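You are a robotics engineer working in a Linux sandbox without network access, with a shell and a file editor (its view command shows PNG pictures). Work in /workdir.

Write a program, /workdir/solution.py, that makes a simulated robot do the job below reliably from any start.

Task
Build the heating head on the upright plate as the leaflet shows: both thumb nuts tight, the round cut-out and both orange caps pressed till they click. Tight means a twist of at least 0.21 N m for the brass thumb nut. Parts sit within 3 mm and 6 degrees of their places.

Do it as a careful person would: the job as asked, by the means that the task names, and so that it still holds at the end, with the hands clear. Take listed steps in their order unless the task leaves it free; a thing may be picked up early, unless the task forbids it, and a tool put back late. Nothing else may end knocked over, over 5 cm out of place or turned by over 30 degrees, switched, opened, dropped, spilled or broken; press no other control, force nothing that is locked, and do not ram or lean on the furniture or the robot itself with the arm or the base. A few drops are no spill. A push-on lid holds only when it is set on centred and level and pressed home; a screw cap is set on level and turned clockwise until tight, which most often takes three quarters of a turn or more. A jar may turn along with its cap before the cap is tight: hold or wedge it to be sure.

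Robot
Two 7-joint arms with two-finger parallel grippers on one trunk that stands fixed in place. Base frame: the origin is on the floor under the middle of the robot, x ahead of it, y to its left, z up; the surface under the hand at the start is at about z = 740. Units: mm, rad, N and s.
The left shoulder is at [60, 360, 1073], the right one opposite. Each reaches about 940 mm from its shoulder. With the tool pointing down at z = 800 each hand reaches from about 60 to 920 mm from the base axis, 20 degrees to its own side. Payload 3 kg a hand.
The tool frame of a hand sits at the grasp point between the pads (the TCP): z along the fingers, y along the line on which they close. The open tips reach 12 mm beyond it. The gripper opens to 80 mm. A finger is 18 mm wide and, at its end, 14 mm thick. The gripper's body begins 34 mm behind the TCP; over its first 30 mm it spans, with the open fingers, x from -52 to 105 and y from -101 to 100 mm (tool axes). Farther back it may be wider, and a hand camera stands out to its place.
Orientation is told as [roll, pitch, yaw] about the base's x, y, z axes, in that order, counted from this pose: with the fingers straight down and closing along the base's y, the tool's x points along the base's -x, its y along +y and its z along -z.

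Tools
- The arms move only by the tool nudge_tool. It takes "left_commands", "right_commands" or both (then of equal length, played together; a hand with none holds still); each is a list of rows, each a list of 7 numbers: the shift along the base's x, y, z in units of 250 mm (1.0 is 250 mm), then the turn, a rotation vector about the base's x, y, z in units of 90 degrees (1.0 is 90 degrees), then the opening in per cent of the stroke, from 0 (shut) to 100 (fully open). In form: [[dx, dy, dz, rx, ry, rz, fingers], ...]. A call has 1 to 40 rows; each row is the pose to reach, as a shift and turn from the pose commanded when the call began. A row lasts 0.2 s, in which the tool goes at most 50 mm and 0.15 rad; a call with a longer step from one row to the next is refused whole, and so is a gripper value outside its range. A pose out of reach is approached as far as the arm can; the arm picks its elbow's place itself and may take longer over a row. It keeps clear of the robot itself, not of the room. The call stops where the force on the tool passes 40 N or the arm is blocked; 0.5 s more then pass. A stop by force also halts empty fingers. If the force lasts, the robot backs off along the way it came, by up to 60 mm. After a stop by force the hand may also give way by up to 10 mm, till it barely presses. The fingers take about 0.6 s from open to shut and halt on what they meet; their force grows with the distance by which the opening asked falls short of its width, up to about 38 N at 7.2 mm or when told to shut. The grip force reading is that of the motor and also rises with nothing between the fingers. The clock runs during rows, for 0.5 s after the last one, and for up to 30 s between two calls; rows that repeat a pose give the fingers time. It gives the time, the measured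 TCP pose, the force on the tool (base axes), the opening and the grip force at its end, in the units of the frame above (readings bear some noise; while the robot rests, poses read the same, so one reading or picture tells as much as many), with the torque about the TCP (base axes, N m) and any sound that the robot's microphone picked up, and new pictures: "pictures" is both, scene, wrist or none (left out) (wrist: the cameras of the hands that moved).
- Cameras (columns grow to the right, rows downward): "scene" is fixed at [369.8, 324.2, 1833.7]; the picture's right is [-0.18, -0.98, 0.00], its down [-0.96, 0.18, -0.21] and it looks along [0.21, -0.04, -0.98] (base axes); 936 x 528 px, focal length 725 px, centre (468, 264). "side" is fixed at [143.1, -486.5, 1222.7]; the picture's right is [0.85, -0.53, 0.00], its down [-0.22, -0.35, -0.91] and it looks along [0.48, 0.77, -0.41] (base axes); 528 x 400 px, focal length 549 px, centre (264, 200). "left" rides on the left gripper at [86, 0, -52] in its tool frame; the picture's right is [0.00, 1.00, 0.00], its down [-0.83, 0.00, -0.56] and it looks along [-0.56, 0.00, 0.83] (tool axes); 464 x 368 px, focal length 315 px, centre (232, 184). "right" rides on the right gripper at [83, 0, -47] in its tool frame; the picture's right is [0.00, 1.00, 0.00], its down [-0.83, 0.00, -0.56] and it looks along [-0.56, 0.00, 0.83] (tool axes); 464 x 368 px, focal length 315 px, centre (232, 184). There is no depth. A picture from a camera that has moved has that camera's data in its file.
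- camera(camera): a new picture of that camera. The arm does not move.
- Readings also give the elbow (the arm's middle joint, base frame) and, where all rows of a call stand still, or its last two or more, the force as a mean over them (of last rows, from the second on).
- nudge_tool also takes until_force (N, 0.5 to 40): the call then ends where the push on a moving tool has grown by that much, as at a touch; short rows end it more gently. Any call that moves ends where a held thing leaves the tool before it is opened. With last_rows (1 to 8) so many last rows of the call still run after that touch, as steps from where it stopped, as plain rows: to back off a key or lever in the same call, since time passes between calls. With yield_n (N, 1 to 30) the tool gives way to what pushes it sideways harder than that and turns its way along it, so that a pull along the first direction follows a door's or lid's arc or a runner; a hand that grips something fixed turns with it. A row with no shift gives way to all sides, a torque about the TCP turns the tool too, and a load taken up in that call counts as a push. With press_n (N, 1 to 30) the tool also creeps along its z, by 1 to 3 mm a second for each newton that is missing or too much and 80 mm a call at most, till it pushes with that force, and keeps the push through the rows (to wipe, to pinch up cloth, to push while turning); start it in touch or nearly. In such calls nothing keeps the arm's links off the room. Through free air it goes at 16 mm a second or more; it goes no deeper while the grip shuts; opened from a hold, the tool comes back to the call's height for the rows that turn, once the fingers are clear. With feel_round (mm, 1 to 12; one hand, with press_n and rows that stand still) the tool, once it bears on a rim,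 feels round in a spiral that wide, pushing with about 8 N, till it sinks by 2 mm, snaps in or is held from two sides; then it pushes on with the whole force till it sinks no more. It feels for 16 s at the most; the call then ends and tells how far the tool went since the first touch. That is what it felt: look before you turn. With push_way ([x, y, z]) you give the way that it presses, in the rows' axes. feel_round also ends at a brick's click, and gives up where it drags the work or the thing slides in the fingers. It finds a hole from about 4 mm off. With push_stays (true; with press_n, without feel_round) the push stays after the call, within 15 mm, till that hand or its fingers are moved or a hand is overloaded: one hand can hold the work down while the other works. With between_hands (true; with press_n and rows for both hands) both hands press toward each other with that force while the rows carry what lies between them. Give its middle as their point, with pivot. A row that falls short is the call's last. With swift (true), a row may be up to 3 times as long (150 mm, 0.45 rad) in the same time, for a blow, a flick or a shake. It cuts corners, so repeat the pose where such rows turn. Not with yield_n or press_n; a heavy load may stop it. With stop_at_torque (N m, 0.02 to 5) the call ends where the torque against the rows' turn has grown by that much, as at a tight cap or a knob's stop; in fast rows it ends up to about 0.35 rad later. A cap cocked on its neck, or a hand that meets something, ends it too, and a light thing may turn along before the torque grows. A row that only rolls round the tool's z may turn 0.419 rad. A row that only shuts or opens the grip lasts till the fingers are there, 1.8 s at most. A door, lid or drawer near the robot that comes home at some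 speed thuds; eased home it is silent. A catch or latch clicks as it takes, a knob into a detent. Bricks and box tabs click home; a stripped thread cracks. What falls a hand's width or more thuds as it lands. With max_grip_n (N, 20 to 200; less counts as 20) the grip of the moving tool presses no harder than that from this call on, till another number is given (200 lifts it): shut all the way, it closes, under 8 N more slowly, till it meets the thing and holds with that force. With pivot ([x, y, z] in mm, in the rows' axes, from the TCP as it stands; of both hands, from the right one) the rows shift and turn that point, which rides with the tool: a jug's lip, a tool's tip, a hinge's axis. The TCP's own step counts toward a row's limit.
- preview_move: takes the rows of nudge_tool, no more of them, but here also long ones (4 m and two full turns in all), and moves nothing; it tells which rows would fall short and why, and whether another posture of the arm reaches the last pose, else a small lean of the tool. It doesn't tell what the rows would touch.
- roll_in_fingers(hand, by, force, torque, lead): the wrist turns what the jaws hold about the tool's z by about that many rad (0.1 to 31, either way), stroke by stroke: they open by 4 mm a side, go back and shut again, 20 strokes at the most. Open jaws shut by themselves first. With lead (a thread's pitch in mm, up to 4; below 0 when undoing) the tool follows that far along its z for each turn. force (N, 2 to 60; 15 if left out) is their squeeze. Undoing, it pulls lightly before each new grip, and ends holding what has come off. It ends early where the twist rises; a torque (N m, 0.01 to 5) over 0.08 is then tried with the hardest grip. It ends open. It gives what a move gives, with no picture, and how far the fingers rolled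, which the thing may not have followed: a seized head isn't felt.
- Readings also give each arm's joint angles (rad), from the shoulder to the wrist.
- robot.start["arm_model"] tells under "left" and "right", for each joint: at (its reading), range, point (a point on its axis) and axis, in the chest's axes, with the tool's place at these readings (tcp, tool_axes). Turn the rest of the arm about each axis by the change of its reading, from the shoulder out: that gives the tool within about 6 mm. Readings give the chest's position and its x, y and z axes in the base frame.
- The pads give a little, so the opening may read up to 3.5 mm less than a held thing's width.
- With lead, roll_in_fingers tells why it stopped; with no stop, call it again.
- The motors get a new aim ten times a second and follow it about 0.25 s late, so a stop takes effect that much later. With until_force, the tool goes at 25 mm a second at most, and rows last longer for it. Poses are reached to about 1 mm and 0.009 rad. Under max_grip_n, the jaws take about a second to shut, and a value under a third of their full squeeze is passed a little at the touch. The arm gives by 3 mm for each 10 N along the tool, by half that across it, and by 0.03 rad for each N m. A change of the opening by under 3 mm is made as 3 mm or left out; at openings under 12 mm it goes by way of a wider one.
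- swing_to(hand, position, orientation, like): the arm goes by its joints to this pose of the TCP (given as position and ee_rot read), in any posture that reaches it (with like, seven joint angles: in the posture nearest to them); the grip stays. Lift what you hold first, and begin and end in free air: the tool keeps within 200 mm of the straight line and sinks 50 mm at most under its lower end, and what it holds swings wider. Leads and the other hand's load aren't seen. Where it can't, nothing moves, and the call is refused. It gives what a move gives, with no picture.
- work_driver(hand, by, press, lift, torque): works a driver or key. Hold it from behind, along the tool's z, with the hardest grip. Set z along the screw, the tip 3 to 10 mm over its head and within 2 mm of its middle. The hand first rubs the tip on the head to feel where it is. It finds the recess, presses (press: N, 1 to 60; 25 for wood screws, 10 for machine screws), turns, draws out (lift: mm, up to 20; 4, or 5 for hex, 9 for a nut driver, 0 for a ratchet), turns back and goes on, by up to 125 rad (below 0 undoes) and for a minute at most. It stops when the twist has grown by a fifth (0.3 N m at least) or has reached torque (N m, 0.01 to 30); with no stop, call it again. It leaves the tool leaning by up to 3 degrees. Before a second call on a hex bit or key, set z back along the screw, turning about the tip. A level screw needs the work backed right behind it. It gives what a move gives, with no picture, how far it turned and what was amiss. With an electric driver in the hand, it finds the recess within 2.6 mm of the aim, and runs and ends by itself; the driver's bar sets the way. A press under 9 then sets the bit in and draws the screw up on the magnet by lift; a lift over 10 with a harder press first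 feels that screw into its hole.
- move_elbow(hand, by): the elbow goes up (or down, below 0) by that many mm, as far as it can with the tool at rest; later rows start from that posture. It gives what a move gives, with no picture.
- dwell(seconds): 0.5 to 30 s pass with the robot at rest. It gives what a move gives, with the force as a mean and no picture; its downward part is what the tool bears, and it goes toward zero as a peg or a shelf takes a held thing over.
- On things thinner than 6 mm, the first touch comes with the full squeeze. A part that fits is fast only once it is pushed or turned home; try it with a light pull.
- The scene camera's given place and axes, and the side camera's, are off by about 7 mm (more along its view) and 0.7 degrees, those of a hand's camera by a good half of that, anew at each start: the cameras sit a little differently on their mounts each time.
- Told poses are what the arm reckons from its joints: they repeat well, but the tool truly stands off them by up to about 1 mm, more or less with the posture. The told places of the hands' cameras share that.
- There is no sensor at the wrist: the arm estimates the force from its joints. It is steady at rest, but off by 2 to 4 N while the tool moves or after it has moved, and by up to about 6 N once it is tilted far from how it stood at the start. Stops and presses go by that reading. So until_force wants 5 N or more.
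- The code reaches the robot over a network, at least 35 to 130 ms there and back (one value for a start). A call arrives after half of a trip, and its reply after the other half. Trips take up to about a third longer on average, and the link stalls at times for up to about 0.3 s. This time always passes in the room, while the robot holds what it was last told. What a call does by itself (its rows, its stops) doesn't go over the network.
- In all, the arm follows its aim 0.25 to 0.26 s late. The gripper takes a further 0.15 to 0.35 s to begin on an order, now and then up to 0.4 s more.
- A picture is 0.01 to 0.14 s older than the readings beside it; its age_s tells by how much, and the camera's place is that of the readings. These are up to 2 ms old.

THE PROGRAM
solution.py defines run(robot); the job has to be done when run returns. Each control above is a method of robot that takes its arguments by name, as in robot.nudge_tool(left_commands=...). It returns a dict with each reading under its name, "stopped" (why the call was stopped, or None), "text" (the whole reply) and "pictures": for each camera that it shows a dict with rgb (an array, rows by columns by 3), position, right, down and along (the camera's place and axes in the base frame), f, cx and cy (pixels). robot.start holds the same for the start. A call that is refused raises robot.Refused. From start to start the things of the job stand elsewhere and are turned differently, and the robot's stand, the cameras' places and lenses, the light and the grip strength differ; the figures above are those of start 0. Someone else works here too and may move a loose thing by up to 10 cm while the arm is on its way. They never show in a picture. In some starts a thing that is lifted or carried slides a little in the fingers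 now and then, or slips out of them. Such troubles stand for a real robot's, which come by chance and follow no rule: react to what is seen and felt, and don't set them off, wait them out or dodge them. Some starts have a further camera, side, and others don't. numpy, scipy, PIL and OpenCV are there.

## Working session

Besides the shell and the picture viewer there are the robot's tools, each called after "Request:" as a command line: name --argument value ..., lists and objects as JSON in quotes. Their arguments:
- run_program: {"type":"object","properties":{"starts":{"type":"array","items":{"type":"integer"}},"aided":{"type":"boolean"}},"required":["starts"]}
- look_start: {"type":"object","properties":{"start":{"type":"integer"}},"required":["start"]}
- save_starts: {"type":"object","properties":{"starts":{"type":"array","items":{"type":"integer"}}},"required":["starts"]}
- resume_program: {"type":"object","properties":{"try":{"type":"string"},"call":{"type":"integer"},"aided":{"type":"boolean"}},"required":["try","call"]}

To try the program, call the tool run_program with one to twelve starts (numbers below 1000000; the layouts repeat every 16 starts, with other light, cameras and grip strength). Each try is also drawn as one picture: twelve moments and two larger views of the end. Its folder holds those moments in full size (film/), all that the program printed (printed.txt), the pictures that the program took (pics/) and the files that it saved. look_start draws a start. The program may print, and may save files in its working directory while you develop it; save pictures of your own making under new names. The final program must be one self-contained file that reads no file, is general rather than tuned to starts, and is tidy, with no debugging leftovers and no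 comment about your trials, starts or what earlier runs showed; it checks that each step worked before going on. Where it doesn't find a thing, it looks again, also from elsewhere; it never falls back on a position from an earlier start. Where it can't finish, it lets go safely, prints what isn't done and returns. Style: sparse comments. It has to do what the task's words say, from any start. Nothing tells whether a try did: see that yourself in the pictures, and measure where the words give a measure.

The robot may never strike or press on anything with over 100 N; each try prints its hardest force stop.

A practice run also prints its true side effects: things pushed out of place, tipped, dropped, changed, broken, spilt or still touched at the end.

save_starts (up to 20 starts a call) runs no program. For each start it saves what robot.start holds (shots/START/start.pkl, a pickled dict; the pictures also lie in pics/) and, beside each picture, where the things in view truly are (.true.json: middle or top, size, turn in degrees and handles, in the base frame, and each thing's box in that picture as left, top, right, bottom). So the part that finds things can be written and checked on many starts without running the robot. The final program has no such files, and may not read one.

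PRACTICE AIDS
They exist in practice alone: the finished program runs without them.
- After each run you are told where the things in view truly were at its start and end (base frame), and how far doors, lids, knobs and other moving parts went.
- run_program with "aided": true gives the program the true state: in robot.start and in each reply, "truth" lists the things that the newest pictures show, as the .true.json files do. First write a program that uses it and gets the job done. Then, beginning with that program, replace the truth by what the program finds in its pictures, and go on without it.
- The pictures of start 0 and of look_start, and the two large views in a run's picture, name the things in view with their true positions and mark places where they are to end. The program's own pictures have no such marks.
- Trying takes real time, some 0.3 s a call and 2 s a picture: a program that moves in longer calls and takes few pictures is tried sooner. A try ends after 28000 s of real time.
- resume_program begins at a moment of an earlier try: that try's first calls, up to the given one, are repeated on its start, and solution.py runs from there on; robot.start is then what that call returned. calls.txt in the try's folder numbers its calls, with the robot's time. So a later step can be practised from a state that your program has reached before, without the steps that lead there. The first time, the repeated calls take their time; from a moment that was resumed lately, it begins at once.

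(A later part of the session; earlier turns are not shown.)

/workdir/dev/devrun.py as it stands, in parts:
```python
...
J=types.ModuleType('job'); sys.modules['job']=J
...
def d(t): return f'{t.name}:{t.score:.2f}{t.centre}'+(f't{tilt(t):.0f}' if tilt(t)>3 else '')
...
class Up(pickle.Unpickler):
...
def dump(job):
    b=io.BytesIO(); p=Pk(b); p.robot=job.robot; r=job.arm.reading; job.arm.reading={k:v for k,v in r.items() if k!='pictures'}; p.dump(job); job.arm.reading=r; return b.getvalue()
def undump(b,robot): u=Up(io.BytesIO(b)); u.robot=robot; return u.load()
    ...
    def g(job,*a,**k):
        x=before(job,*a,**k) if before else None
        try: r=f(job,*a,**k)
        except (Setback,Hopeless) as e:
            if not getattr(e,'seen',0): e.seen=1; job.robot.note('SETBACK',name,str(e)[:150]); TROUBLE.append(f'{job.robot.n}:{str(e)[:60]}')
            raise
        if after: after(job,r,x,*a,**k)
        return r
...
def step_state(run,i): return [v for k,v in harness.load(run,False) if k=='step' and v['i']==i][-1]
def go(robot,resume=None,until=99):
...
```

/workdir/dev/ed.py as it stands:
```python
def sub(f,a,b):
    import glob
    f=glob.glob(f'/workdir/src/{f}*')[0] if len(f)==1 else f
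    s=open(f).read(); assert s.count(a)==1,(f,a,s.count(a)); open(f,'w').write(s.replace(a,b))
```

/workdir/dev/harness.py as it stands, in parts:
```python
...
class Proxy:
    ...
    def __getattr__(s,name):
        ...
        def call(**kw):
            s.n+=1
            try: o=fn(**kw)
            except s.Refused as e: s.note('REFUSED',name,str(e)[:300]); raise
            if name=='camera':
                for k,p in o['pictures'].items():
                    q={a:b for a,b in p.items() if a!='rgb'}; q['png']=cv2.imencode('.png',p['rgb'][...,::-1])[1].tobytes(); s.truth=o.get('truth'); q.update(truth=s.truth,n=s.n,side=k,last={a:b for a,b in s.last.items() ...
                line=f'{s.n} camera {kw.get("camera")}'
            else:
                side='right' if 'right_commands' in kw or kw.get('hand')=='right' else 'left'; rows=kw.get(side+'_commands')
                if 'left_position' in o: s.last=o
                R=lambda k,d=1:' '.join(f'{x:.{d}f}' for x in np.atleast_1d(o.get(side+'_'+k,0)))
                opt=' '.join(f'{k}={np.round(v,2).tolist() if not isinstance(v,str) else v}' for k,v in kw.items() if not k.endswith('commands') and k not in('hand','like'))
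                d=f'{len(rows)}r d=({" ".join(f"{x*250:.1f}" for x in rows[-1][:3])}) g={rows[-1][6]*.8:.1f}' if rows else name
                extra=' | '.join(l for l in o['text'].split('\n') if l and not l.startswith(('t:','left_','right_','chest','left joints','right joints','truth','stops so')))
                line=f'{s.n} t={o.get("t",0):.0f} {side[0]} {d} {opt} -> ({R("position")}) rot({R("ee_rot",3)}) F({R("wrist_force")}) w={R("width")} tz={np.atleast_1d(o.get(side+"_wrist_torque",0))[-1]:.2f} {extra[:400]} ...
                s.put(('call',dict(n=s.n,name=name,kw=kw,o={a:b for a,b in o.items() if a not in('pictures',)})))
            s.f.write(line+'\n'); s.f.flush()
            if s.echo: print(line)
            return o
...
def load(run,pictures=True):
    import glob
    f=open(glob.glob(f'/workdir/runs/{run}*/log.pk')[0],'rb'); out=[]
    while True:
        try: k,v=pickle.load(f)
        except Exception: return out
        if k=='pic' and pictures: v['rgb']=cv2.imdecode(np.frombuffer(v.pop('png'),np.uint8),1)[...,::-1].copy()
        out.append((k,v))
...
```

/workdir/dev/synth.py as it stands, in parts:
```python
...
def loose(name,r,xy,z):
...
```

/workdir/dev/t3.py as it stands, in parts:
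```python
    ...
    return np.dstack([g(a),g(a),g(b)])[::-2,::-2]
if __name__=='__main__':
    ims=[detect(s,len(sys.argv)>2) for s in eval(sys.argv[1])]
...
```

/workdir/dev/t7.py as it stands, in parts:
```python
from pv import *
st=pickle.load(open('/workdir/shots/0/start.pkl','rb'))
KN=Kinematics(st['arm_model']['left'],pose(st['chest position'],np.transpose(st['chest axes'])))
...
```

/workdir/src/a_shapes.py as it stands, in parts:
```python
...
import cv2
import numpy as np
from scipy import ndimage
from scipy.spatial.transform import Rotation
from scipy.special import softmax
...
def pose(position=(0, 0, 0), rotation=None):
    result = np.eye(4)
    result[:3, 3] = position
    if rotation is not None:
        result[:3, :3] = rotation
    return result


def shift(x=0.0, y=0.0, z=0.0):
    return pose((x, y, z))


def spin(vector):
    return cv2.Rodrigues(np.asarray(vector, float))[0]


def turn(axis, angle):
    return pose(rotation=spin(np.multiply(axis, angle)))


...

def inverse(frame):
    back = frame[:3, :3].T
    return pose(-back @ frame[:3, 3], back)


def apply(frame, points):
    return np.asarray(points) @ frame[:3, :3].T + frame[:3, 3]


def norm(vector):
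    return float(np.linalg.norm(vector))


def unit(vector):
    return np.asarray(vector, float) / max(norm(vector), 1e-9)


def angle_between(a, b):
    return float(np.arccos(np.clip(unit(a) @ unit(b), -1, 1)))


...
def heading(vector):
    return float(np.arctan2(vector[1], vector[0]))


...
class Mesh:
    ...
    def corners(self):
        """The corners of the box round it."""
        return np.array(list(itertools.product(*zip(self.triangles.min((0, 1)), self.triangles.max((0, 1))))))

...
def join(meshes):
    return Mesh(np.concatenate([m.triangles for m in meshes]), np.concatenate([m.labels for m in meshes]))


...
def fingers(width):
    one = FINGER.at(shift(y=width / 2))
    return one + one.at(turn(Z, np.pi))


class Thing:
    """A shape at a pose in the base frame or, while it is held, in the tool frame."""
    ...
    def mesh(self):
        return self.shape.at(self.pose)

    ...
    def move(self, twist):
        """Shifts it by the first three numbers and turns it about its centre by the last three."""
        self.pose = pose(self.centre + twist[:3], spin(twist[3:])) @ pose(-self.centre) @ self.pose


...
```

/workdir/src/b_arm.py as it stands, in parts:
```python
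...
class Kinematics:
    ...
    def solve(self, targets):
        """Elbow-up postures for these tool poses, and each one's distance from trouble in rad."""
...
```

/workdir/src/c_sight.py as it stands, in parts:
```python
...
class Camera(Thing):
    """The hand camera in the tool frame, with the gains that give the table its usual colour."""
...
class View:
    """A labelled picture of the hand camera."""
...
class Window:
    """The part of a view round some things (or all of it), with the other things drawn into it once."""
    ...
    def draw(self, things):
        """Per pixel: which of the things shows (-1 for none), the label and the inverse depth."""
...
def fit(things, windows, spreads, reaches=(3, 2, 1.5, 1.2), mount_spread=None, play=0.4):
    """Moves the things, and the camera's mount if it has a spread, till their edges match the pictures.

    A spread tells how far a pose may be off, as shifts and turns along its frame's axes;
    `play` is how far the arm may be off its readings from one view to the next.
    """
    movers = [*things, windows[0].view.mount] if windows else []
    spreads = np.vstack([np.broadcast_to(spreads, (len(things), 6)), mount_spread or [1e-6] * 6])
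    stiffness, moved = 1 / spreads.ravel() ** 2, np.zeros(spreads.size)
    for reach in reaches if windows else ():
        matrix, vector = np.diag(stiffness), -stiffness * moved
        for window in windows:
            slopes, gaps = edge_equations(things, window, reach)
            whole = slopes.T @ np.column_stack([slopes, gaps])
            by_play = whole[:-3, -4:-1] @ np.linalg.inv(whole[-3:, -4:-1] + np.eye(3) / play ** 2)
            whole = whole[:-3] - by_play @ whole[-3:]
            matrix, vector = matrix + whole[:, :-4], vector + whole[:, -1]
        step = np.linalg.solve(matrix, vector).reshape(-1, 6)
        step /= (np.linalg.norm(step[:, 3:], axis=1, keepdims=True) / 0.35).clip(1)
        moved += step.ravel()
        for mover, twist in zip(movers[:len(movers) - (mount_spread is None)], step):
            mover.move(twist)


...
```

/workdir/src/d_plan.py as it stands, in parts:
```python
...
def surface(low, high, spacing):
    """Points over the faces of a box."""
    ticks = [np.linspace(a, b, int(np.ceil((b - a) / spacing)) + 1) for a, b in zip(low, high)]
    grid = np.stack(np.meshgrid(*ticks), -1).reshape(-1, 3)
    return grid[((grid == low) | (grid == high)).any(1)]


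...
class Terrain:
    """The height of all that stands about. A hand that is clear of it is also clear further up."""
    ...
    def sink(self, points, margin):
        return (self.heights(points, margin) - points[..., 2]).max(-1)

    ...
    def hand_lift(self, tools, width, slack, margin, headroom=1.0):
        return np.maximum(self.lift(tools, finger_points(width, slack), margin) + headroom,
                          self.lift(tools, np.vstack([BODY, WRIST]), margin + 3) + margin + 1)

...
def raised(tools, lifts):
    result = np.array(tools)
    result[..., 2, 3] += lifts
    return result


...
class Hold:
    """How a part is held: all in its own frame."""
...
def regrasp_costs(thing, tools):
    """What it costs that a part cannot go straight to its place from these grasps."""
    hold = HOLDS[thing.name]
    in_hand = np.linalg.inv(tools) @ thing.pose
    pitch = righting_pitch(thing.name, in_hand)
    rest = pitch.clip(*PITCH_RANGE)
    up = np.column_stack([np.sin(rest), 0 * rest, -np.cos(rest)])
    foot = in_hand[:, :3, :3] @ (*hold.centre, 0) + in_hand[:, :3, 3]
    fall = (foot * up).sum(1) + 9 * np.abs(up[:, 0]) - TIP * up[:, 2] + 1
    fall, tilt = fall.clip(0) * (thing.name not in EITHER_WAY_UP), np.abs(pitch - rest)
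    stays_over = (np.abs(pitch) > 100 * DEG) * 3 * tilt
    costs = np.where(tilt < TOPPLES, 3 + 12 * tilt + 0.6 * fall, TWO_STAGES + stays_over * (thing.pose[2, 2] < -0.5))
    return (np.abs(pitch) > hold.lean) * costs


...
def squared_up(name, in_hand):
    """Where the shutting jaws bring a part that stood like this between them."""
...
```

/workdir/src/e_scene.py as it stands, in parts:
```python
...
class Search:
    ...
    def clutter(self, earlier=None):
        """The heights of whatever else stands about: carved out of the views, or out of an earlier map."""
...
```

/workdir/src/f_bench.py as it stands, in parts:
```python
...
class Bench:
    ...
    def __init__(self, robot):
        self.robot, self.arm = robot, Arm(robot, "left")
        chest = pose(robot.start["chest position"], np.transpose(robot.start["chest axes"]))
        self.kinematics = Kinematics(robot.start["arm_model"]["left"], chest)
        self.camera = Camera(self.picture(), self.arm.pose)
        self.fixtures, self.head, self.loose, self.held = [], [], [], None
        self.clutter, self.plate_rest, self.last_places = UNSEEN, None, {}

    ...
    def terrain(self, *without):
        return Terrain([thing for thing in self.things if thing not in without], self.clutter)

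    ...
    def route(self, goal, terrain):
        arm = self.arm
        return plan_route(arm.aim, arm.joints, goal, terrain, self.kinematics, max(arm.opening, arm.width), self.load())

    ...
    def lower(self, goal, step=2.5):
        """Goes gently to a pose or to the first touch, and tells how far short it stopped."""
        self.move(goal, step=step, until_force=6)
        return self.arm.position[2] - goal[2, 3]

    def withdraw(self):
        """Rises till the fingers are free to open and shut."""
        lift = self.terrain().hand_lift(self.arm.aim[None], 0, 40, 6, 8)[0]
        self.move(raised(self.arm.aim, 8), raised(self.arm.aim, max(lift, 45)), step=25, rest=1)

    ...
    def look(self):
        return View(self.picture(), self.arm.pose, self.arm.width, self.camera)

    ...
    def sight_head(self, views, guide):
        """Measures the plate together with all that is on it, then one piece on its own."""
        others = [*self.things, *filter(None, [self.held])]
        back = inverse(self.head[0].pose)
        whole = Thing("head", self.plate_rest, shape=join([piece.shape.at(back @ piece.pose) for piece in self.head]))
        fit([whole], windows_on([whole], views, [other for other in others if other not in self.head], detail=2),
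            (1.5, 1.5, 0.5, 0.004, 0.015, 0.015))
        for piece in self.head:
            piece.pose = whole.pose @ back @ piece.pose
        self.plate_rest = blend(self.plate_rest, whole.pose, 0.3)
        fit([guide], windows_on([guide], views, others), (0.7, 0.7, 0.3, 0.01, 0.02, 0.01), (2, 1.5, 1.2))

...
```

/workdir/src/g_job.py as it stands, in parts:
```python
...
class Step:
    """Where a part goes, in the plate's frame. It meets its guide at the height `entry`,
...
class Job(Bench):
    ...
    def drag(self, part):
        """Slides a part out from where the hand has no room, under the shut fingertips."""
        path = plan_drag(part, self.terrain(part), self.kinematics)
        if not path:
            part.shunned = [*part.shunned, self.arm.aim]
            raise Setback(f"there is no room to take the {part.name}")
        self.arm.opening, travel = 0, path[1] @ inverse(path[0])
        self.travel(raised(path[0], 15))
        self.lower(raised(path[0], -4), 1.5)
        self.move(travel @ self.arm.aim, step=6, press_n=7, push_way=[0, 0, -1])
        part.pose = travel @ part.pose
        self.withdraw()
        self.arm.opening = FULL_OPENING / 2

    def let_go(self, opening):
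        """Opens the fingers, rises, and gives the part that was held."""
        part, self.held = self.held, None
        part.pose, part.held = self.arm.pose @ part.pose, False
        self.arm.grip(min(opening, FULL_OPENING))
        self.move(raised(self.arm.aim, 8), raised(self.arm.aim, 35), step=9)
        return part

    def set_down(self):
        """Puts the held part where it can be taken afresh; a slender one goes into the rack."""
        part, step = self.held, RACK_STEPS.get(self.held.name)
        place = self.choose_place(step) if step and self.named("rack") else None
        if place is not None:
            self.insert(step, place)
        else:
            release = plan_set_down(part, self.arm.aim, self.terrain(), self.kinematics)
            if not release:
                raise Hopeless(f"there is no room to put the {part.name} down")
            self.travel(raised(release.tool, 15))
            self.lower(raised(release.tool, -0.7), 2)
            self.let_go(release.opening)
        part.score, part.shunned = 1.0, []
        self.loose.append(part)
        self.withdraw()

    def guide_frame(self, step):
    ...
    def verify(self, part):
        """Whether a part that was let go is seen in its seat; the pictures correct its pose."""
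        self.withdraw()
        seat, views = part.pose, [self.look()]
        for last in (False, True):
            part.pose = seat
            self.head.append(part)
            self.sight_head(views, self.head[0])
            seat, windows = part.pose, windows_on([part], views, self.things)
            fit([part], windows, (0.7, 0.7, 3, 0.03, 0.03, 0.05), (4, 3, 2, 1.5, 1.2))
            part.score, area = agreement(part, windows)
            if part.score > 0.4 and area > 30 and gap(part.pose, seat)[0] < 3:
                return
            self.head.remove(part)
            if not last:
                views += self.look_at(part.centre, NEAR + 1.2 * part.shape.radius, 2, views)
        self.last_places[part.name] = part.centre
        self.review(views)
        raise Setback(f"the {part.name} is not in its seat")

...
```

```bash
cd /workdir/dev; cat > fake.py <<'EOF'
"""kinematic stand-in for the simulator (perfect labels), to test the logic offline: fake.py SCENE [slip names]"""
from devrun import *
ST=pickle.load(open('/workdir/shots/0/start.pkl','rb'))
class Fake:
    class Refused(Exception): pass
    def __init__(s,scene,slips=(),seed=0):
        K,_=pickle.load(open(f'/workdir/data/scene_{scene}.pk','rb')); s.K=[Thing(n,p) for n,p in K]; s.slips=list(slips); s.r=np.random.default_rng(seed)
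        s.kin=Kinematics(ST['arm_model']['left'],pose(ST['chest position'],np.transpose(ST['chest axes'])))
        s.P=[t for t in s.K if t.name=='stand'][0].pose@shift(z=PLATE_HEIGHT); s.start=dict(ST); s.T=Arm(s,'left').pose; s.w=80.; s.held=None; s.t=0; s.turned={}; s.hits=[]
        s.mount=Camera(ST['pictures']['left'],s.T); s.told=s.mount.pose; s.mount.move(np.array([1.5,-2,1,.005,-.008,.004])); J.segment=s.segment; s.carried=0
    def segment(s,rgb): return s.maps.pop(0)
    maps=[]
    def camera(s,camera):
        v=View.__new__(View); v.focal=157.5; v.centre=np.array([115.5,91.5]); v.size=np.array([232,184]); v.tool=s.T; v.mount=s.mount; v.fingers=Thing('f',np.eye(4),True,fingers(s.w))
        w=Window(v,(),(),detail=1); w.scale=2; w.backdrop=(-1,0,0.); l=w.draw(s.K+[v.fingers])[1]
        soft=lambda a,n:(cv2.GaussianBlur(cv2.resize(np.eye(n,dtype='f4')[a],(232,184),interpolation=cv2.INTER_AREA),(0,0),.4)*255).astype('u1')
        if s.t>5: s.maps.append([soft(l//3,22),soft(l%3,3)])
        s.t+=2; C=s.T@s.told
        return dict(pictures=dict(left=dict(rgb=np.full((8,8,3),128,'u1'),f=315,cx=232,cy=184,position=C[:3,3],right=C[:3,0],down=C[:3,1],along=C[:3,2])))
    def reply(s,stopped=None,tz=0,fz=0,**k):
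        q,room=s.kin.solve(s.T)
        if room[0]<0.02: s.hits.append(f'IK{s.T[:3,3]}')
        return dict(stopped=stopped,text=str(k or ''),t=s.t,left_position=s.T[:3,3].copy(),left_ee_rot=Rotation.from_matrix(s.T[:3,:3]@DOWN[:3,:3]).as_euler('xyz'),left_width=s.w,left_wrist_force=[0,0,fz],left_wrist_torque=[0,0,tz],**{'left_joint angles':q[0]},**k)
    def swing_to(s,**k): return s.reply()
    def drop(s,t):
        t.pose=s.T@t.pose; t.held=False; s.held=None; L=inverse(s.P)@t.pose
        for st in STEPS:
            if st.name==t.name and norm((L[:3,3]-st.seat)[:2])<2.5 and L[2,3]<st.entry+1: t.pose=s.P@pose(st.seat)@turn(Z,heading(L[:3,0])); t.err=L[:3,3]-st.seat; return
        rack=[k for k in s.K if k.name=='rack'][0]
        if t.name in RACK_STEPS and norm(((inverse(rack.pose)@t.pose)[:3,3]-RACK_STEPS[t.name].seat)[:2])<2.5: t.pose=rack.pose@pose(RACK_STEPS[t.name].seat)@turn(Z,heading(t.pose[:3,0])); return
        a=t.pose[:3,2]; goal=Z*np.sign(a[2]) if (abs(a[2])>.9 and t.name not in RACK_STEPS) or t.name in('shield','pad','flange','tag','washer') else unit(a*(1,1,0)+(1e-3,0,0))
        t.move(np.r_[0,0,0,unit(np.cross(a,goal))*angle_between(a,goal)])
        te=Terrain([k for k in s.K if k is not t]); t.pose=raised(t.pose,te.sink(t.mesh.triangles.reshape(-1,3),0))
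    def nudge_tool(s,left_commands=None,right_commands=None,**o):
        s.t+=4
        if right_commands: return dict(ST,stopped=None,right_position=PARKED[:3,3],right_ee_rot=[0,0,0])
        T0=s.T; want=left_commands[-1][6]*.8; k={}; tz=fz=0; te=Terrain([t for t in s.K if not t.held]); path=[]; s.t+=.2*len(left_commands)-3.5
        for row in left_commands:
            T=pose(T0[:3,3]+np.array(row[:3])*250,spin(np.array(row[3:6])*np.pi/2)@T0[:3,:3]); g=gap(s.T,T); assert g[0]<=50 and (g[1]<=.15 or g[1]<.42 and abs(s.T[:3,2]@T[:3,2])>.98),g
            t=s.held
            if t:
                L=inverse(s.P)@T@t.pose
                if t.name=='nut' and norm(np.abs(L[:2,3])-(0,56))<2 and L[2,3]<47.2:
                    a=s.turned[id(t)]=s.turned.get(id(t),0)+g[1]; tz=.3*(a>30)
                    if 'until_force' in o: s.T=raised(T,47-L[2,3]); return s.reply('force')
                if t.name in('cap','cutout') and abs(L[0,3])<2 and 30<L[2,3]<dict(cap=53,cutout=36.6)[t.name]: k['heard']='snap'
                s.carried+=g[0]
                if t.name in s.slips and s.carried>90:
                    s.slips.remove(t.name); s.T=T; t.pose=shift(*s.r.normal(size=2)*25)@t.pose; s.drop(t); s.w=0; return s.reply('left the tool')
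            if 'press_n' in o and s.w==0:
                t=min((t for t in s.K if t.name in HOLDS),key=lambda t:norm(t.centre-T[:3,3])/t.shape.radius); t.pose=pose(T[:3,3]-s.T[:3,3])@t.pose
            s.T=T; path.append(T)
            if 'until_force' in o and not t and s.w==0 and te.hand_lift(T[None],0,0,0,0)[0]>0: return s.reply('force')
        if g[0]>.5:
            h=te.hand_lift(np.array(path),max(s.w,want*(not s.held)),0,0,0).max()
            if h>1.8: s.hits.append(f'{s.t:.0f}s hit {h:.1f} {s.T[:3,3]}')
        if s.held and want>s.w: s.drop(s.held)
        if not s.held and want==0 and s.w>0:
            for t in s.K:
                if t.name in HOLDS:
                    p=apply(inverse(s.T),np.vstack([t.mesh.triangles.reshape(-1,3),t.centre,apply(t.pose,surface(*t.shape.corners[[0,-1]],2))[:9999*(t.name in LARGE)]])); p=p[(np.abs(p[:,0])<9)&(p[:,2]<13)&(p[:,2]>-12)&(np.abs(p[:,1])<s.w/2+1)]
                    if len(p)>2:
                        H=inverse(s.T)@t.pose; Q=squared_up(t.name,H); firm=gap(H,Q)[1]<.35; t.pose=Q if firm else H; t.held=True; s.held=t; s.w=HOLDS[t.name].width-1.2 if firm else np.ptp(p[:,1]); s.carried=0; break
        if not s.held: s.w=want
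        return s.reply(None,tz,fz,**k)
if __name__=='__main__':
    os.makedirs(f'/workdir/runs/F{sys.argv[1]}',exist_ok=True); os.chdir(f'/workdir/runs/F{sys.argv[1]}')
    F=Fake(int(sys.argv[1]),sys.argv[2:]); go(F)
    print('placed',sum(hasattr(t,'err') for t in F.K),'of',sum(t.name in HOLDS for t in F.K),'worst',max([norm(t.err[:2]) for t in F.K if hasattr(t,'err')]+[0]),F.hits[:6],'mem',resource.getrusage(resource.RUSAGE_SELF).ru_maxrss//1024)
EOF
python3 - <<'EOF'
from ed import sub
sub('f','''[raised(goal, 10)] * (route[-1][2, 3] > goal[2, 3] + 20)''','''[raised(goal, 10)] if route[-1][2, 3] > goal[2, 3] + 20 else []''')
EOF
time python3 fake.py 16; grep "^#" ../runs/F16/calls.log | cut -c1-250 | head -40
```

```text
Traceback (most recent call last):
  File "/workdir/dev/devrun.py", line 75, in go
    del STEPS[until:]; J.run(R)
                       ~~~~~^^^
  File "/workdir/src/g_job.py", line 272, in run
    job.do(step)
    ~~~~~~^^^^^^
  File "/workdir/dev/devrun.py", line 33, in g
    try: r=f(job,*a,**k)
           ~^^^^^^^^^^^^
  File "/workdir/src/g_job.py", line 263, in do
    raise Hopeless(reason)
                   ^^^^^^
UnboundLocalError: cannot access local variable 'reason' where it is not associated with a value

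END calls 364 t 717.6999999999997 cpu 65 
placed 1 of 19 worst 0.05104203403493917 [] mem 259
# survey leaflet:0.95[874.8 321.3 872.8] rack:0.79[602.3 525.3 757. ] board:0.80[602.2  74.6 750.6] holder:0.00[655.1 300.  760. ] plate:0.00[655.1 299.9 840.7] pad:0.96[570.9 252.4 745.1] shield:0.95[721.8 547.6 746. ] flange:0.92[744.6  28.7 746.5]
# === STEP 0 element call 43 cpu 20 mem 259
# review [45, 47] - element:0.77[632.4 525.1 804. ] + element:0.78[632.3 525.  804. ]
# seize element:0.78[632.3 525.  804.1] [0, 0, 0] open 52 cost 0.0 firm True corr [-0.01, -0.03, 0.07]
# held 54 element:0.82[-0.1 -0.1 53.9] moved [ 0.  -0.1 -0. ]r[-0.  0.  0.] 
# insert element (0, 0, -61) [0, 0, 0]
# held 56 element:0.89[-0.1 -0.1 53.9] moved [-0.  0. -0.]r[-0. -0. -0.] 
# head [56] plate [654.92, 299.89, 853.75] [0.03, -0.04, -0.31]
# held 58 element:0.86[-0.1 -0.1 53.9] moved [ 0. -0.  0.]r[0. 0. 0.] 
# head [56, 58] plate [655.0, 299.85, 853.72] [0.09, -0.05, -0.13]
# head [64] plate [655.07, 299.77, 853.73] [0.07, 0.15, 0.07]
# verified element:0.83[655.1 299.8 852.9] [0.  0.1 0.1]r[ 0.  -0.2 -0.1]
# === STEP 1 link call 64 cpu 23 mem 259
# review [66, 68] - link:0.92[476.7 519.9 758.4] + link:0.95[476.7 519.9 758.4]
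# seize link:0.95[476.8 519.9 758.2] [3, 0, 0] open 23 cost 0.0 firm True corr [0.08, 0.01, -0.19]
# held 75 link:0.97[-0.  -0.1 19.5] moved [-0.  -0.1 -0. ]r[-0.1  0.1 -0. ] 
# SET DOWN link:0.97[-0.  -0.1 19.5] True
# insert link (-28, 22, 14) [3, 0, 0]
# held 77 link:0.96[-0.  -0.1 19.5] moved [-0. -0. -0.]r[-0.1 -0.   0. ] 
# head [77] plate [655.05, 299.85, 853.73] [0.06, 0.04, -0.09] rack [ -52.7  225.4 -113.8]r[ 0.1 -0.1  0.1]
# held 79 link:0.96[-0.  -0.1 19.5] moved [ 0.  0. -0.]r[-0.  0.  0.] 
# head [77, 79] plate [655.05, 299.85, 853.73] [0.06, 0.04, -0.09] rack [ -52.7  225.4 -113.8]r[ 0.  -0.1  0. ]
# review [86, 88] - link:1.00[574.4 547.3 772.4] + link:0.94[574.4 547.2 772.3]
# seize link:0.94[574.3 547.2 772.2] [-107, 0, 0] open 23 cost 0.0 firm True corr [-0.06, 0.01, -0.06]
# held 95 link:0.96[ 0.  -0.1 19.5] moved [-0.  -0.1 -0. ]r[-0.   0.1 -0. ] 
# SET DOWN link:0.96[ 0.  -0.1 19.5] True
# insert link (-28, 22, 14) [-104, 0, 0]
# held 97 link:0.97[ 0.  -0.1 19.5] moved [0. 0. 0.]r[-0.  0. -0.] 
# head [97] plate [655.05, 299.85, 853.73] [0.06, 0.04, -0.09] rack [ -52.7  225.6 -113.8]r[ 0. -0.  0.]
# held 99 link:0.96[ 0.  -0.1 19.5] moved [-0. -0.  0.]r[-0. -0. -0.] 
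# head [97, 99] plate [655.05, 299.85, 853.73] [0.06, 0.04, -0.09] rack [ -52.7  225.6 -113.8]r[0. 0. 0.]
# review [106, 108] - link:1.00[574.4 547.4 772.5] + link:0.94[574.4 547.3 772.4]
# seize link:0.94[574.4 547.3 772.3] [76, 0, 0] open 23 cost 0.0 firm True corr [0.04, -0.04, -0.09]
# held 115 link:0.95[-0.1 -0.1 19.4] moved [-0.  -0.1 -0.1]r[-0.1 -0.  -0. ] 
# SET DOWN link:0.95[-0.1 -0.1 19.4] True
# insert link (-28, 22, 14) [75, 0, 0]
# held 117 link:0.97[-0.1 -0.1 19.4] moved [-0. -0.  0.]r[-0.  0. -0.] 
# head [117] plate [655.05, 299.85, 853.73] [0.06, 0.04, -0.09] rack [ -52.6  225.5 -113.8]r[ 0.  -0.2  0. ]
# held 119 link:0.95[-0.1 -0.1 19.4] moved [-0.  0. -0.]r[ 0. -0. -0.] 
# head [117, 119] plate [655.05, 299.85, 853.73] [0.06, 0.04, -0.09] rack [ -52.5  225.6 -113.8]r[-0.  -0.2  0. ]
real	1m6.267s
user	1m2.820s
sys	0m2.728s
```

```bash
cd /workdir/dev; python3 - <<'EOF'
from ed import sub
sub('g','''Step("link", (0, WELL, -22), 0, "plate", 10), Step("sensor", (0, -WELL, -30), 0, "plate", 14),''','''Step("link", (0, WELL, -22), 0, "plate", 16), Step("sensor", (0, -WELL, -30), 0, "plate", 20),''')
sub('d','"link": Hold(13, (22, 36.5), 26,','"link": Hold(13, (22, 36.5), 28,')
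sub('g','''        failures = 0
        for _ in range(30):''','''        failures, reason = 0, f"no way was found to hold the {step.name} for its place"
        for _ in range(24):''')
EOF
time python3 fake.py 16; grep "^#" ../runs/F16/calls.log | grep -v -e "# head" -e "# held" -e "# review" | cut -c1-150 | tail -n +2 | head -90
```

```text
Traceback (most recent call last):
  File "/workdir/dev/devrun.py", line 75, in go
    del STEPS[until:]; J.run(R)
                       ~~~~~^^^
  File "/workdir/src/g_job.py", line 272, in run
    job.do(step)
    ~~~~~~^^^^^^
  File "/workdir/dev/devrun.py", line 33, in g
    try: r=f(job,*a,**k)
           ~^^^^^^^^^^^^
  File "/workdir/src/g_job.py", line 263, in do
    raise Hopeless(reason)
job.Hopeless: the bush has shifted in the fingers

END calls 794 t 1639.8000000000022 cpu 114 265:the fingers missed the tag | 276:the fingers missed the tag | 287:the fingers missed the tag | 298:the fingers missed the tag | 309:the fingers missed the tag | 320:the fingers missed the tag | 609:the bush has shifted in the fingers | 794:the bush has shifted in the fingers
placed 16 of 19 worst 0.2671182517697567 ['IK[ 619.7  233.8 2229.2]', 'IK[ 609.7  229.  2081.6]', 'IK[ 609.7  229.  2181.1]', 'IK[ 454.9  575.1 1776.8]'] mem 259
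# === STEP 0 element call 43 cpu 20 mem 259
# seize element:0.78[632.3 525.  804.1] [0, 0, 0] open 52 cost 0.0 firm True corr [-0.01, -0.03, 0.07]
# insert element (0, 0, -61) [0, 0, 0]
# verified element:0.83[655.1 299.8 852.9] [0.  0.1 0.1]r[ 0.  -0.2 -0.1]
# === STEP 1 link call 64 cpu 22 mem 259
# seize link:0.95[476.8 519.9 758.3] [3, 0, 0] open 23 cost 0.2 firm True corr [0.05, -0.01, -0.16]
# insert link (0, 37.0, -22) [-69, 0, 0]
# verified link:0.91[655.2 336.9 849.9] [ 0.  -0.  -0.4]r[ 0.7 -0.  -0.2]
# === STEP 2 sensor call 85 cpu 25 mem 259
# seize sensor:0.95[521.7 412.1 763. ] [-88, 0, 0] open 23 cost 0.0 firm True corr [-0.06, 0.01, 0.01]
# insert sensor (0, -37.0, -30) [-106, 0, 0]
# verified sensor:0.84[655.  263.1 846.7] [ 0.  -0.1 -0.1]r[ 0.1 -0.  -0.4]
# === STEP 3 bead call 106 cpu 28 mem 259
# seize bead:0.94[684.  157.5 746.5] [-101, 0, 0] open 25 cost 0.1 firm True corr [-0.02, -0.05, -0.03]
# insert bead (0, 19.0, 3) [-85, 0, 0]
# verified bead:0.87[655.1 318.8 863.1] [-0.  -0.1 -0.2]r[-0.1 -0.1 -0.1]
# === STEP 4 bead call 127 cpu 31 mem 259
# seize bead:0.95[ 655.3 -139.3  746.3] [-55, 0, 0] open 25 cost 0.0 firm True corr [0.02, -0.05, -0.11]
# insert bead (0, -19.0, 3) [-29, 0, 0]
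# verified bead:0.88[655.1 280.8 863.1] [ 0.1 -0.1 -0.3]r[-0.   0.  -0.2]
# === STEP 5 spacer call 148 cpu 33 mem 259
# seize spacer:0.94[758.1 260.8 748.6] [-155, 10, 0] open 20 cost 11.2 firm True corr [-0.05, -0.01, -0.31]
# insert spacer (0, 56.0, 0) [58, 10, 0]
# verified spacer:0.89[655.4 356.  862.4] [ 0.1  0.1 -0.6]r[ 0.1  0.1 -0.2]
# === STEP 6 spacer call 170 cpu 39 mem 259
# seize spacer:0.95[641.9 156.4 756.9] [70, 0, 0] open 26 cost 0.0 firm True corr [0.08, 0.04, -0.16]
# insert spacer (0, -56.0, 0) [-85, 0, 0]
# verified spacer:0.90[655.  243.9 862.5] [-0.  -0.1 -0.3]r[ 0.2  0.  -0.1]
# === STEP 7 shield call 191 cpu 41 mem 259
# seize shield:0.95[721.7 547.5 746.1] [-91, 0, 0] open 63 cost 0.0 firm True corr [0.01, 0.0, 0.06]
# insert shield (0, 0, 8) [-90, 0, 0]
# verified shield:0.92[655.1 300.  867.7] [ 0.1 -0.  -0.1]r[0.3 0.1 0.2]
# === STEP 8 pad call 212 cpu 44 mem 259
# seize pad:0.94[570.9 252.4 745.3] [-93, 0, 0] open 48 cost 11.6 firm True corr [-0.03, 0.02, 0.16]
# insert pad (0, 0, 20) [-90, 0, 0]
# verified pad:0.94[655.  300.1 878.8] [-0.1  0.1 -0. ]r[ 0.2  0.  -0.1]
# === STEP 9 flange call 233 cpu 48 mem 259
# seize flange:0.93[744.5  28.7 746.5] [40, 0, 0] open 60 cost 0.3 firm True corr [0.01, -0.05, -0.03]
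# insert flange (0, 0, 30) [90, 0, 0]
# verified flange:0.93[655.2 299.7 890.2] [ 0.1 -0.  -0.1]r[-0.   0.1 -0.1]
# === STEP 10 tag call 254 cpu 50 mem 259
# seize tag:0.95[604.9  82.7 753. ] [-12, 0, 0] open 26 cost 0.0 firm True corr [-0.0, -0.04, -0.08]
# SETBACK seize the fingers missed the tag
# seize tag:0.95[604.8  82.7 752.9] [168, 0, 0] open 26 cost 3.0 firm True corr [0.01, 0.03, -0.1]
# SETBACK seize the fingers missed the tag
# seize tag:0.95[604.9  82.7 752.9] [168, 0, 0] open 26 cost 7.0 firm True corr [-0.01, 0.01, -0.12]
# SETBACK seize the fingers missed the tag
# seize tag:0.95[604.9  82.7 753. ] [-12, 0, 0] open 26 cost 10.0 firm True corr [-0.01, -0.06, -0.08]
# SETBACK seize the fingers missed the tag
# seize tag:0.95[604.8  82.6 753. ] [-12, 0, 0] open 26 cost 14.0 firm True corr [-0.01, -0.02, -0.06]
# SETBACK seize the fingers missed the tag
# seize tag:0.95[604.8  82.7 753. ] [168, 0, 0] open 26 cost 17.0 firm True corr [0.02, 0.03, -0.09]
# SETBACK seize the fingers missed the tag
# seize tag:0.95[604.9  82.7 752.9] [160, 10, 0] open 26 cost 20.9 firm True corr [-0.0, 0.0, -0.1]
# insert tag (0, 56.0, 40) [180, 10, 0]
# verified tag:0.93[640.3 356.  898.7] [-0.1  0.1 -0.1]r[ 0.4  0.  -0.2]
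# === STEP 11 washer call 342 cpu 64 mem 259
# seize washer:0.91[631.7  37.3 748.9] [-99, 0, 0] open 26 cost 0.0 firm True corr [-0.0, -0.03, -0.02]
# insert washer (0, -56.0, 40) [-81, 0, 0]
# verified washer:0.83[655.  243.8 894.5] [ 0.1 -0.1 -0.3]r[ 0.3  0.2 -0.1]
# === STEP 12 nut call 363 cpu 67 mem 259
# seize nut:0.97[433.5 221.2 747.2] [70, 0, 0] open 38 cost 1.3 firm True corr [0.06, 0.01, -0.17]
# insert nut (0, 56.0, 42) [93, 0, 0]
# short 3.17
# verified nut:0.95[655.2 356.  903.2] [-0.  -0.1 -0.2]r[ 0.  -0.   0.3]
# === STEP 13 nut call 444 cpu 71 mem 259
# seize nut:0.96[506.6  -9.9 747.3] [-102, 0, 0] open 38 cost 0.3 firm True corr [0.0, -0.05, -0.17]
# insert nut (0, -56.0, 42) [84, 0, 0]
# short 2.83
# verified nut:0.94[654.9 243.9 902.9] [-0.2 -0.1 -0.6]r[ 0.4 -0.3  0.4]
# === STEP 14 cutout call 525 cpu 76 mem 259
# seize cutout:0.95[569.  674.6 747.9]t94 [-162, -30, 0] open 26 cost 8.1 firm True corr [-0.1, 0.01, -0.06]
# SET DOWN cutout:0.93[ 1.7 -0.1 10. ]t64 True
# seize cutout:0.94[490.1 685.  749.6] [28, 0, 0] open 26 cost 0.0 firm True corr [0.06, -0.01, -0.19]
# insert cutout (0, 0, 36) [-53, 0, 0]
# verified cutout:0.91[655.2 299.7 899.2] [-0.1 -0.1 -0.7]r[0.3 0.  0. ]
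# === STEP 15 bush call 566 cpu 81 mem 259
# seize bush:0.91[573.7 462.7 775.4] [-123, 0, 0] open 25 cost 0.3 firm True corr [-0.07, 0.01, 0.05]
# insert bush (0, 19.0, 32) [-91, 0, 0]
# verified bush:0.84[655.  319.  894.2] [ 0.1  1.2 -3.1]r[ 1.3 -0.2  0.2]
# === STEP 16 bush call 588 cpu 84 mem 259
# seize bush:0.91[573.9 503.1 775.5] [97, 0, 0] open 25 cost 0.3 firm True corr [-0.02, 0.06, 0.08]
# insert bush (0, -19.0, 32) [85, 1, 0]
# SETBACK insert the bush has shifted in the fingers
# SET DOWN bush:0.96[ 0.  -0.1 11.7] False
# seize bush:0.95[454.8 575.1 749.2] [125, 0, 0] open 25 cost 0.3 firm True corr [-0.04, 0.07, -0.17]
# SET DOWN bush:0.96[ 0.  -0.1 11.8] True
# seize bush:0.94[455.  574.9 749.3] [49, 0, 0] open 25 cost 0.3 firm True corr [0.04, -0.02, -0.13]
# SET DOWN bush:0.97[-0.  -0.1 11.8] True
# seize bush:0.94[454.9 575.  749.3] [102, 0, 0] open 25 cost 0.3 firm True corr [0.03, 0.06, -0.14]
real	1m55.068s
user	1m48.988s
sys	0m5.298s
```

```bash
cd /workdir/dev; python3 - <<'EOF'
from devrun import *
st=step_state('F16',16); job=undump(st['job'],None)
te=job.terrain(); m=te.maps[0]; print(m.max(),np.argwhere(m>1010)[:5]+CORNER, job.clutter.max())
L=harness.load('F16',False)
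for k,v in L:
    if k=='call' and v['o'].get('left_position',[0,0,0])[2]>1200: print(v['n'],v['o']['left_position'])
for t in job.head: print(d(t),t.mesh.triangles[...,2].max(), Terrain([t]).maps[0].max())
EOF
./lg F16 580 610 | cut -c1-170
```

```text
1002.4608 [] 740.0
608 [ 619.7  233.8 2229.2]
609 [ 609.7  229.  1203.5]
610 [ 609.7  229.  2081.6]
611 [ 609.7  229.  2181.1]
612 [ 454.9  575.1 1776.8]
plate:0.00[654.7 298.8 838.5] 906.0101388106707 906.0008
element:0.83[654.9 299.6 851.3] 917.0462155043449 917.034
link:0.91[655.3 337.  848. ] 868.1425029342142 868.1362
sensor:0.84[654.5 261.8 845.5] 870.5828508872943 870.58136
bead:0.87[655.  318.4 862.5] 869.67646791974 869.6753
bead:0.88[654.7 279.8 863.1] 870.2524924239435 870.2474
spacer:0.89[655.5 356.2 861. ] 870.9196939297219 870.9175
spacer:0.90[654.2 242.2 863. ] 872.9187090229967 872.9145
shield:0.92[654.8 299.2 867.9] 875.5079629912841 875.5046
pad:0.94[654.6 299.1 879.8] 886.3998882912116 886.39575
flange:0.93[654.6 299.  892.2] 900.566420332291 900.55115
tag:0.93[640.  355.3 900.8] 906.5256244841642 906.51605
washer:0.83[653.9 241.9 897.5] 898.6088039443854 898.60376
nut:0.95[655.3 355.8 905.2] 913.5974858575215 913.5967
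nut:0.94[653.7 241.9 906.8] 915.0746972049731 915.0735
cutout:0.91[654.6 298.8 901.7] 912.5037717987848 912.49945
bush:0.84[655.  319.  894.2] 904.6287224075248 904.6225
# held 580 bush:0.96[-0.1 -0.1 11.8] moved [-0. -0.  0.]r[-0. -0. -0.] 
# head [580] plate [655.32, 299.64, 853.31] [-0.12, 0.11, 0.17] element [-0.   0.2 -0. ]r[-0.  -0.2  0.1]
581 5r d=(38.8 -0.0 -16.8) g=0.0  -> (655.2 318.9 943.3) F(0.0 0.0 0.0) w=13.8 tz=0.00 
# held 582 bush:0.96[-0.1 -0.1 11.8] moved [-0.  0.  0.]r[ 0.   0.1 -0. ] 
# head [580, 582] plate [655.29, 299.11, 852.34] [-0.28, 0.06, 0.38] element [-0.1  0.2 -0.2]r[-0.5  0.1  0.3]
583 1r d=(0.1 0.3 -1.6) g=0.0  -> (655.3 319.2 941.7) F(0.0 0.0 0.0) w=13.8 tz=0.00 
584 14r d=(0.0 -0.2 -34.4) g=0.0 uf=6 -> (655.3 319.0 907.3) F(0.0 0.0 0.0) w=13.8 tz=0.00 
585 2r d=(0.0 0.0 0.0) g=23.8  -> (655.3 319.0 907.3) F(0.0 0.0 0.0) w=23.8 tz=0.00 
586 4r d=(0.0 0.0 35.0) g=23.8  -> (655.3 319.0 942.3) F(0.0 0.0 0.0) w=23.8 tz=0.00 
587 4r d=(0.0 0.0 45.0) g=23.8  -> (655.3 319.0 987.3) F(0.0 0.0 0.0) w=23.8 tz=0.00 
# head [588] plate [654.7, 298.73, 852.6] [-0.42, 0.5, 0.91]
# verified bush:0.84[655.  319.  894.2] [ 0.1  1.2 -3.1]r[ 1.3 -0.2  0.2]
# === STEP 16 bush call 588 cpu 84 mem 259
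589 14r d=(-83.0 157.0 -143.0) g=23.8  -> (572.3 476.0 844.4) F(0.0 0.0 0.0) w=23.8 tz=0.00 
591 24r d=(20.2 46.9 0.0) g=23.8  -> (592.5 522.9 844.4) F(0.0 0.0 0.0) w=23.8 tz=0.00 
# review [590, 592] - bush:0.86[573.9 503.1 775.6] + bush:0.91[573.9 503.  775.4]
593 13r d=(-18.6 -19.9 -27.0) g=25.0  -> (573.9 503.0 817.4) F(0.0 0.0 0.0) w=25.0 tz=0.00 
# seize bush:0.91[573.9 503.1 775.5] [97, 0, 0] open 25 cost 0.3 firm True corr [-0.02, 0.06, 0.08]
595 1r d=(-0.0 0.1 -7.9) g=25.0  -> (573.9 503.1 809.5) F(0.0 0.0 0.0) w=25.0 tz=0.00 
596 9r d=(0.0 0.0 -22.0) g=25.0 uf=6 -> (573.9 503.1 787.5) F(0.0 0.0 0.0) w=25.0 tz=0.00 
597 2r d=(0.0 0.0 0.0) g=0.0  -> (573.9 503.1 787.5) F(0.0 0.0 0.0) w=13.8 tz=0.00 
598 5r d=(0.0 0.0 30.0) g=0.0  -> (573.9 503.1 817.5) F(0.0 0.0 0.0) w=13.8 tz=0.00 
# held 599 bush:0.96[-0.  -0.1 11.7] moved [-0.  -0.1 -0.3]r[ 0.   0.2 -0. ] 
# insert bush (0, -19.0, 32) [85, 1, 0]
600 14r d=(41.5 -220.3 149.8) g=0.0  -> (615.4 282.8 967.3) F(0.0 0.0 0.0) w=13.8 tz=0.00 
# held 601 bush:0.96[-0.1 -0.1 11.8] moved [-0. -0.  0.]r[ 0. -0. -0.] 
# head [601] plate [655.64, 300.35, 852.95] [-0.18, 0.44, 0.56] element [ 0.3  0.2 -0.3]r[ 0.1 -0.8  0.7]
602 5r d=(37.6 -4.4 -9.8) g=0.0  -> (653.0 278.3 957.4) F(0.0 0.0 0.0) w=13.8 tz=0.00 
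# held 603 bush:0.96[ 0.1 -0.2 11.7] moved [ 0.2 -0.  -0. ]r[ 0.1  0.5 -0. ] 
# head [601, 603] plate [656.11, 300.77, 852.91] [-0.12, -0.6, 0.72] element [ 0.3  0.8 -0.2]r[-0.4 -1.3  0.6]
604 4r d=(-5.8 -1.7 19.7) g=0.0  -> (647.3 276.6 977.1) F(0.0 0.0 0.0) w=13.8 tz=0.00 
# held 605 bush:0.96[ 0.1 -0.1 11.7] moved [-0.  0. -0.]r[ 0.  -0.4 -0. ] 
# head [601, 605] plate [655.48, 300.19, 852.99] [-0.15, 0.04, 0.44] element [ 0.6  1.1 -0.4]r[-0.5 -0.6  0.8]
606 6r d=(-5.8 -10.3 51.5) g=0.0  -> (641.5 266.3 1028.6) F(0.0 0.0 0.0) w=13.8 tz=0.00 
# held 607 bush:0.96[ 0.  -0.1 11.7] moved [-0.  0.  0.]r[-0.1  0.  -0. ] 
# head [601, 607] plate [655.72, 300.19, 853.0] [-0.18, -0.18, 0.58] element [ 1.   1.4 -1. ]r[-0.3 -0.4  0.7]
608 36r d=(-21.8 -32.5 1200.5) g=0.0  -> (619.7 233.8 2229.2) F(0.0 0.0 0.0) w=13.8 tz=0.00 
609 29r d=(-10.0 -4.9 -1025.6) g=0.0  -> (609.7 229.0 1203.5) F(0.0 0.0 0.0) w=13.8 tz=0.00 
# SETBACK insert the bush has shifted in the fingers
610 36r d=(0.0 0.0 878.1) g=0.0  -> (609.7 229.0 2081.6) F(0.0 0.0 0.0) w=13.8 tz=0.00 
```

```bash
cd /workdir/dev; python3 - <<'EOF'
from ed import sub
sub('a','''def inverse(frame):
    back = frame[:3, :3].T
    return pose(-back @ frame[:3, 3], back)


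''','')
sub('a','''import numpy as np
from scipy import ndimage''','''import numpy as np
from numpy.linalg import inv as inverse
from scipy import ndimage''')
sub('d','np.linalg.inv(tools)','inverse(tools)')
sub('c','np.linalg.inv(whole','inverse(whole')
sub('f','''        back = inverse(self.head[0].pose)
        whole = Thing("head", self.plate_rest, shape=join([piece.shape.at(back @ piece.pose) for piece in self.head]))
''','''        whole = Thing("head", self.plate_rest, shape=join([piece.shape.at(piece.place) for piece in self.head]))
''')
sub('f','''piece.pose = whole.pose @ back @ piece.pose''','''piece.pose = whole.pose @ piece.place''')
sub('g','''        seat, views = part.pose, [self.look()]
        for last in (False, True):
            part.pose = seat
            self.head.append(part)''','''        views = [self.look()]
        for last in (False, True):
            self.head.append(part)''')
sub('g','''        self.withdraw()
        views = [self.look()]
''','''        views = [self.look()]
''')
sub('g','''        self.move(raised(self.arm.aim, 8), raised(self.arm.aim, 35), step=9)
        return part
''','''        self.withdraw()
''')
sub('g','''        """Opens the fingers, rises, and gives the part that was held."""
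''','')
sub('g','''        self.loose.append(part)
        self.withdraw()
''','''        self.loose.append(part)
''')
sub('f','''        self.move(raised(self.arm.aim, 8), raised(self.arm.aim, max(lift, 45)), step=25, rest=1)''','''        self.move(*[raised(self.arm.aim, height) for height in (4, 12, 25, max(lift, 45))], rest=1)''')
sub('fake.py',"(t.name in LARGE)","(t.name in LARGE+('tag',))")
EOF
time python3 fake.py 24 link bead shield element; grep "^#" ../runs/F24/calls.log | grep -v -e "# head" -e "# held" -e "# review" -e "# insert" -e "=== " | cut -c1-120 | tail -n +2 | head -70; tail -1 n2.log
```

```text
Traceback (most recent call last):
  File "/workdir/dev/devrun.py", line 75, in go
    del STEPS[until:]; J.run(R)
                       ~~~~~^^^
  File "/workdir/src/g_job.py", line 267, in run
    job.do(step)
    ~~~~~~^^^^^^
  File "/workdir/dev/devrun.py", line 33, in g
    try: r=f(job,*a,**k)
           ~^^^^^^^^^^^^
  File "/workdir/src/g_job.py", line 258, in do
    raise Hopeless(reason)
job.Hopeless: the element slipped out of the fingers

END calls 223 t 466.80000000000024 cpu 42 55:the element slipped out of the fingers | 223:the element slipped out of the fingers
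placed 0 of 19 worst 0 [] mem 270
# seize element:0.77[681.7 626.1 804. ] [0, 0, 0] open 52 cost 0.0 firm True corr [0.03, -0.01, -0.03]
# SETBACK move the element slipped out of the fingers
# seize element:0.60[678.5 622.8 788. ]t90 [2, 0, 0] open 52 cost 11.4 firm True corr [-0.05, -1.18, 1.64]
# SET DOWN element:0.92[49.   0.   4.1]t90 True
# seize element:0.91[505.1 540.  743.9]t90 [0, 0, 0] open 52 cost 11.0 firm True corr [-0.03, -0.0, -0.02]
# SET DOWN element:0.96[49.   0.   9.1]t90 True
# seize element:0.91[505.  540.  743.9]t90 [0, 0, 0] open 52 cost 11.0 firm True corr [-0.05, -0.0, -0.0]
# SET DOWN element:0.96[49.   0.   9.1]t90 True
# seize element:0.91[505.  540.  743.9]t90 [0, 0, 0] open 52 cost 11.0 firm True corr [-0.06, 0.0, -0.01]
# SET DOWN element:0.96[49.   0.   9.1]t90 True
# seize element:0.91[505.  540.  743.9]t90 [0, 0, 0] open 52 cost 11.0 firm True corr [-0.05, -0.01, -0.02]
# SET DOWN element:0.96[49.   0.   9.1]t90 True
# seize element:0.91[505.  540.  743.9]t90 [0, 0, 0] open 52 cost 11.0 firm True corr [-0.05, 0.01, -0.0]
# SET DOWN element:0.96[49.   0.   9.1]t90 True
# seize element:0.91[505.  540.  743.9]t90 [0, 0, 0] open 52 cost 11.0 firm True corr [-0.06, 0.0, -0.02]
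# SET DOWN element:0.96[49.   0.   9.1]t90 True
# seize element:0.91[505.  540.  743.9]t90 [0, 0, 0] open 52 cost 11.0 firm True corr [-0.07, -0.0, -0.02]
# SET DOWN element:0.96[49.   0.   9.1]t90 True
# seize element:0.91[505.  540.  743.9]t90 [0, 0, 0] open 52 cost 11.0 firm True corr [-0.07, -0.0, -0.02]
# SET DOWN element:0.96[49.   0.   9.1]t90 True
# seize element:0.91[505.  540.  743.9]t90 [0, 0, 0] open 52 cost 11.0 firm True corr [-0.05, 0.0, -0.02]
# SET DOWN element:0.96[49.   0.   9.1]t90 True
# seize element:0.91[505.  540.  743.9]t90 [0, 0, 0] open 52 cost 11.0 firm True corr [-0.05, -0.0, -0.02]
# SET DOWN element:0.96[49.   0.   9.1]t90 True
# SETBACK do the element slipped out of the fingers
# Traceback (most recent call last):
0.56 step 16117 loss 0.1340 0.0693
real	0m42.387s
user	0m40.760s
sys	0m1.424s
```

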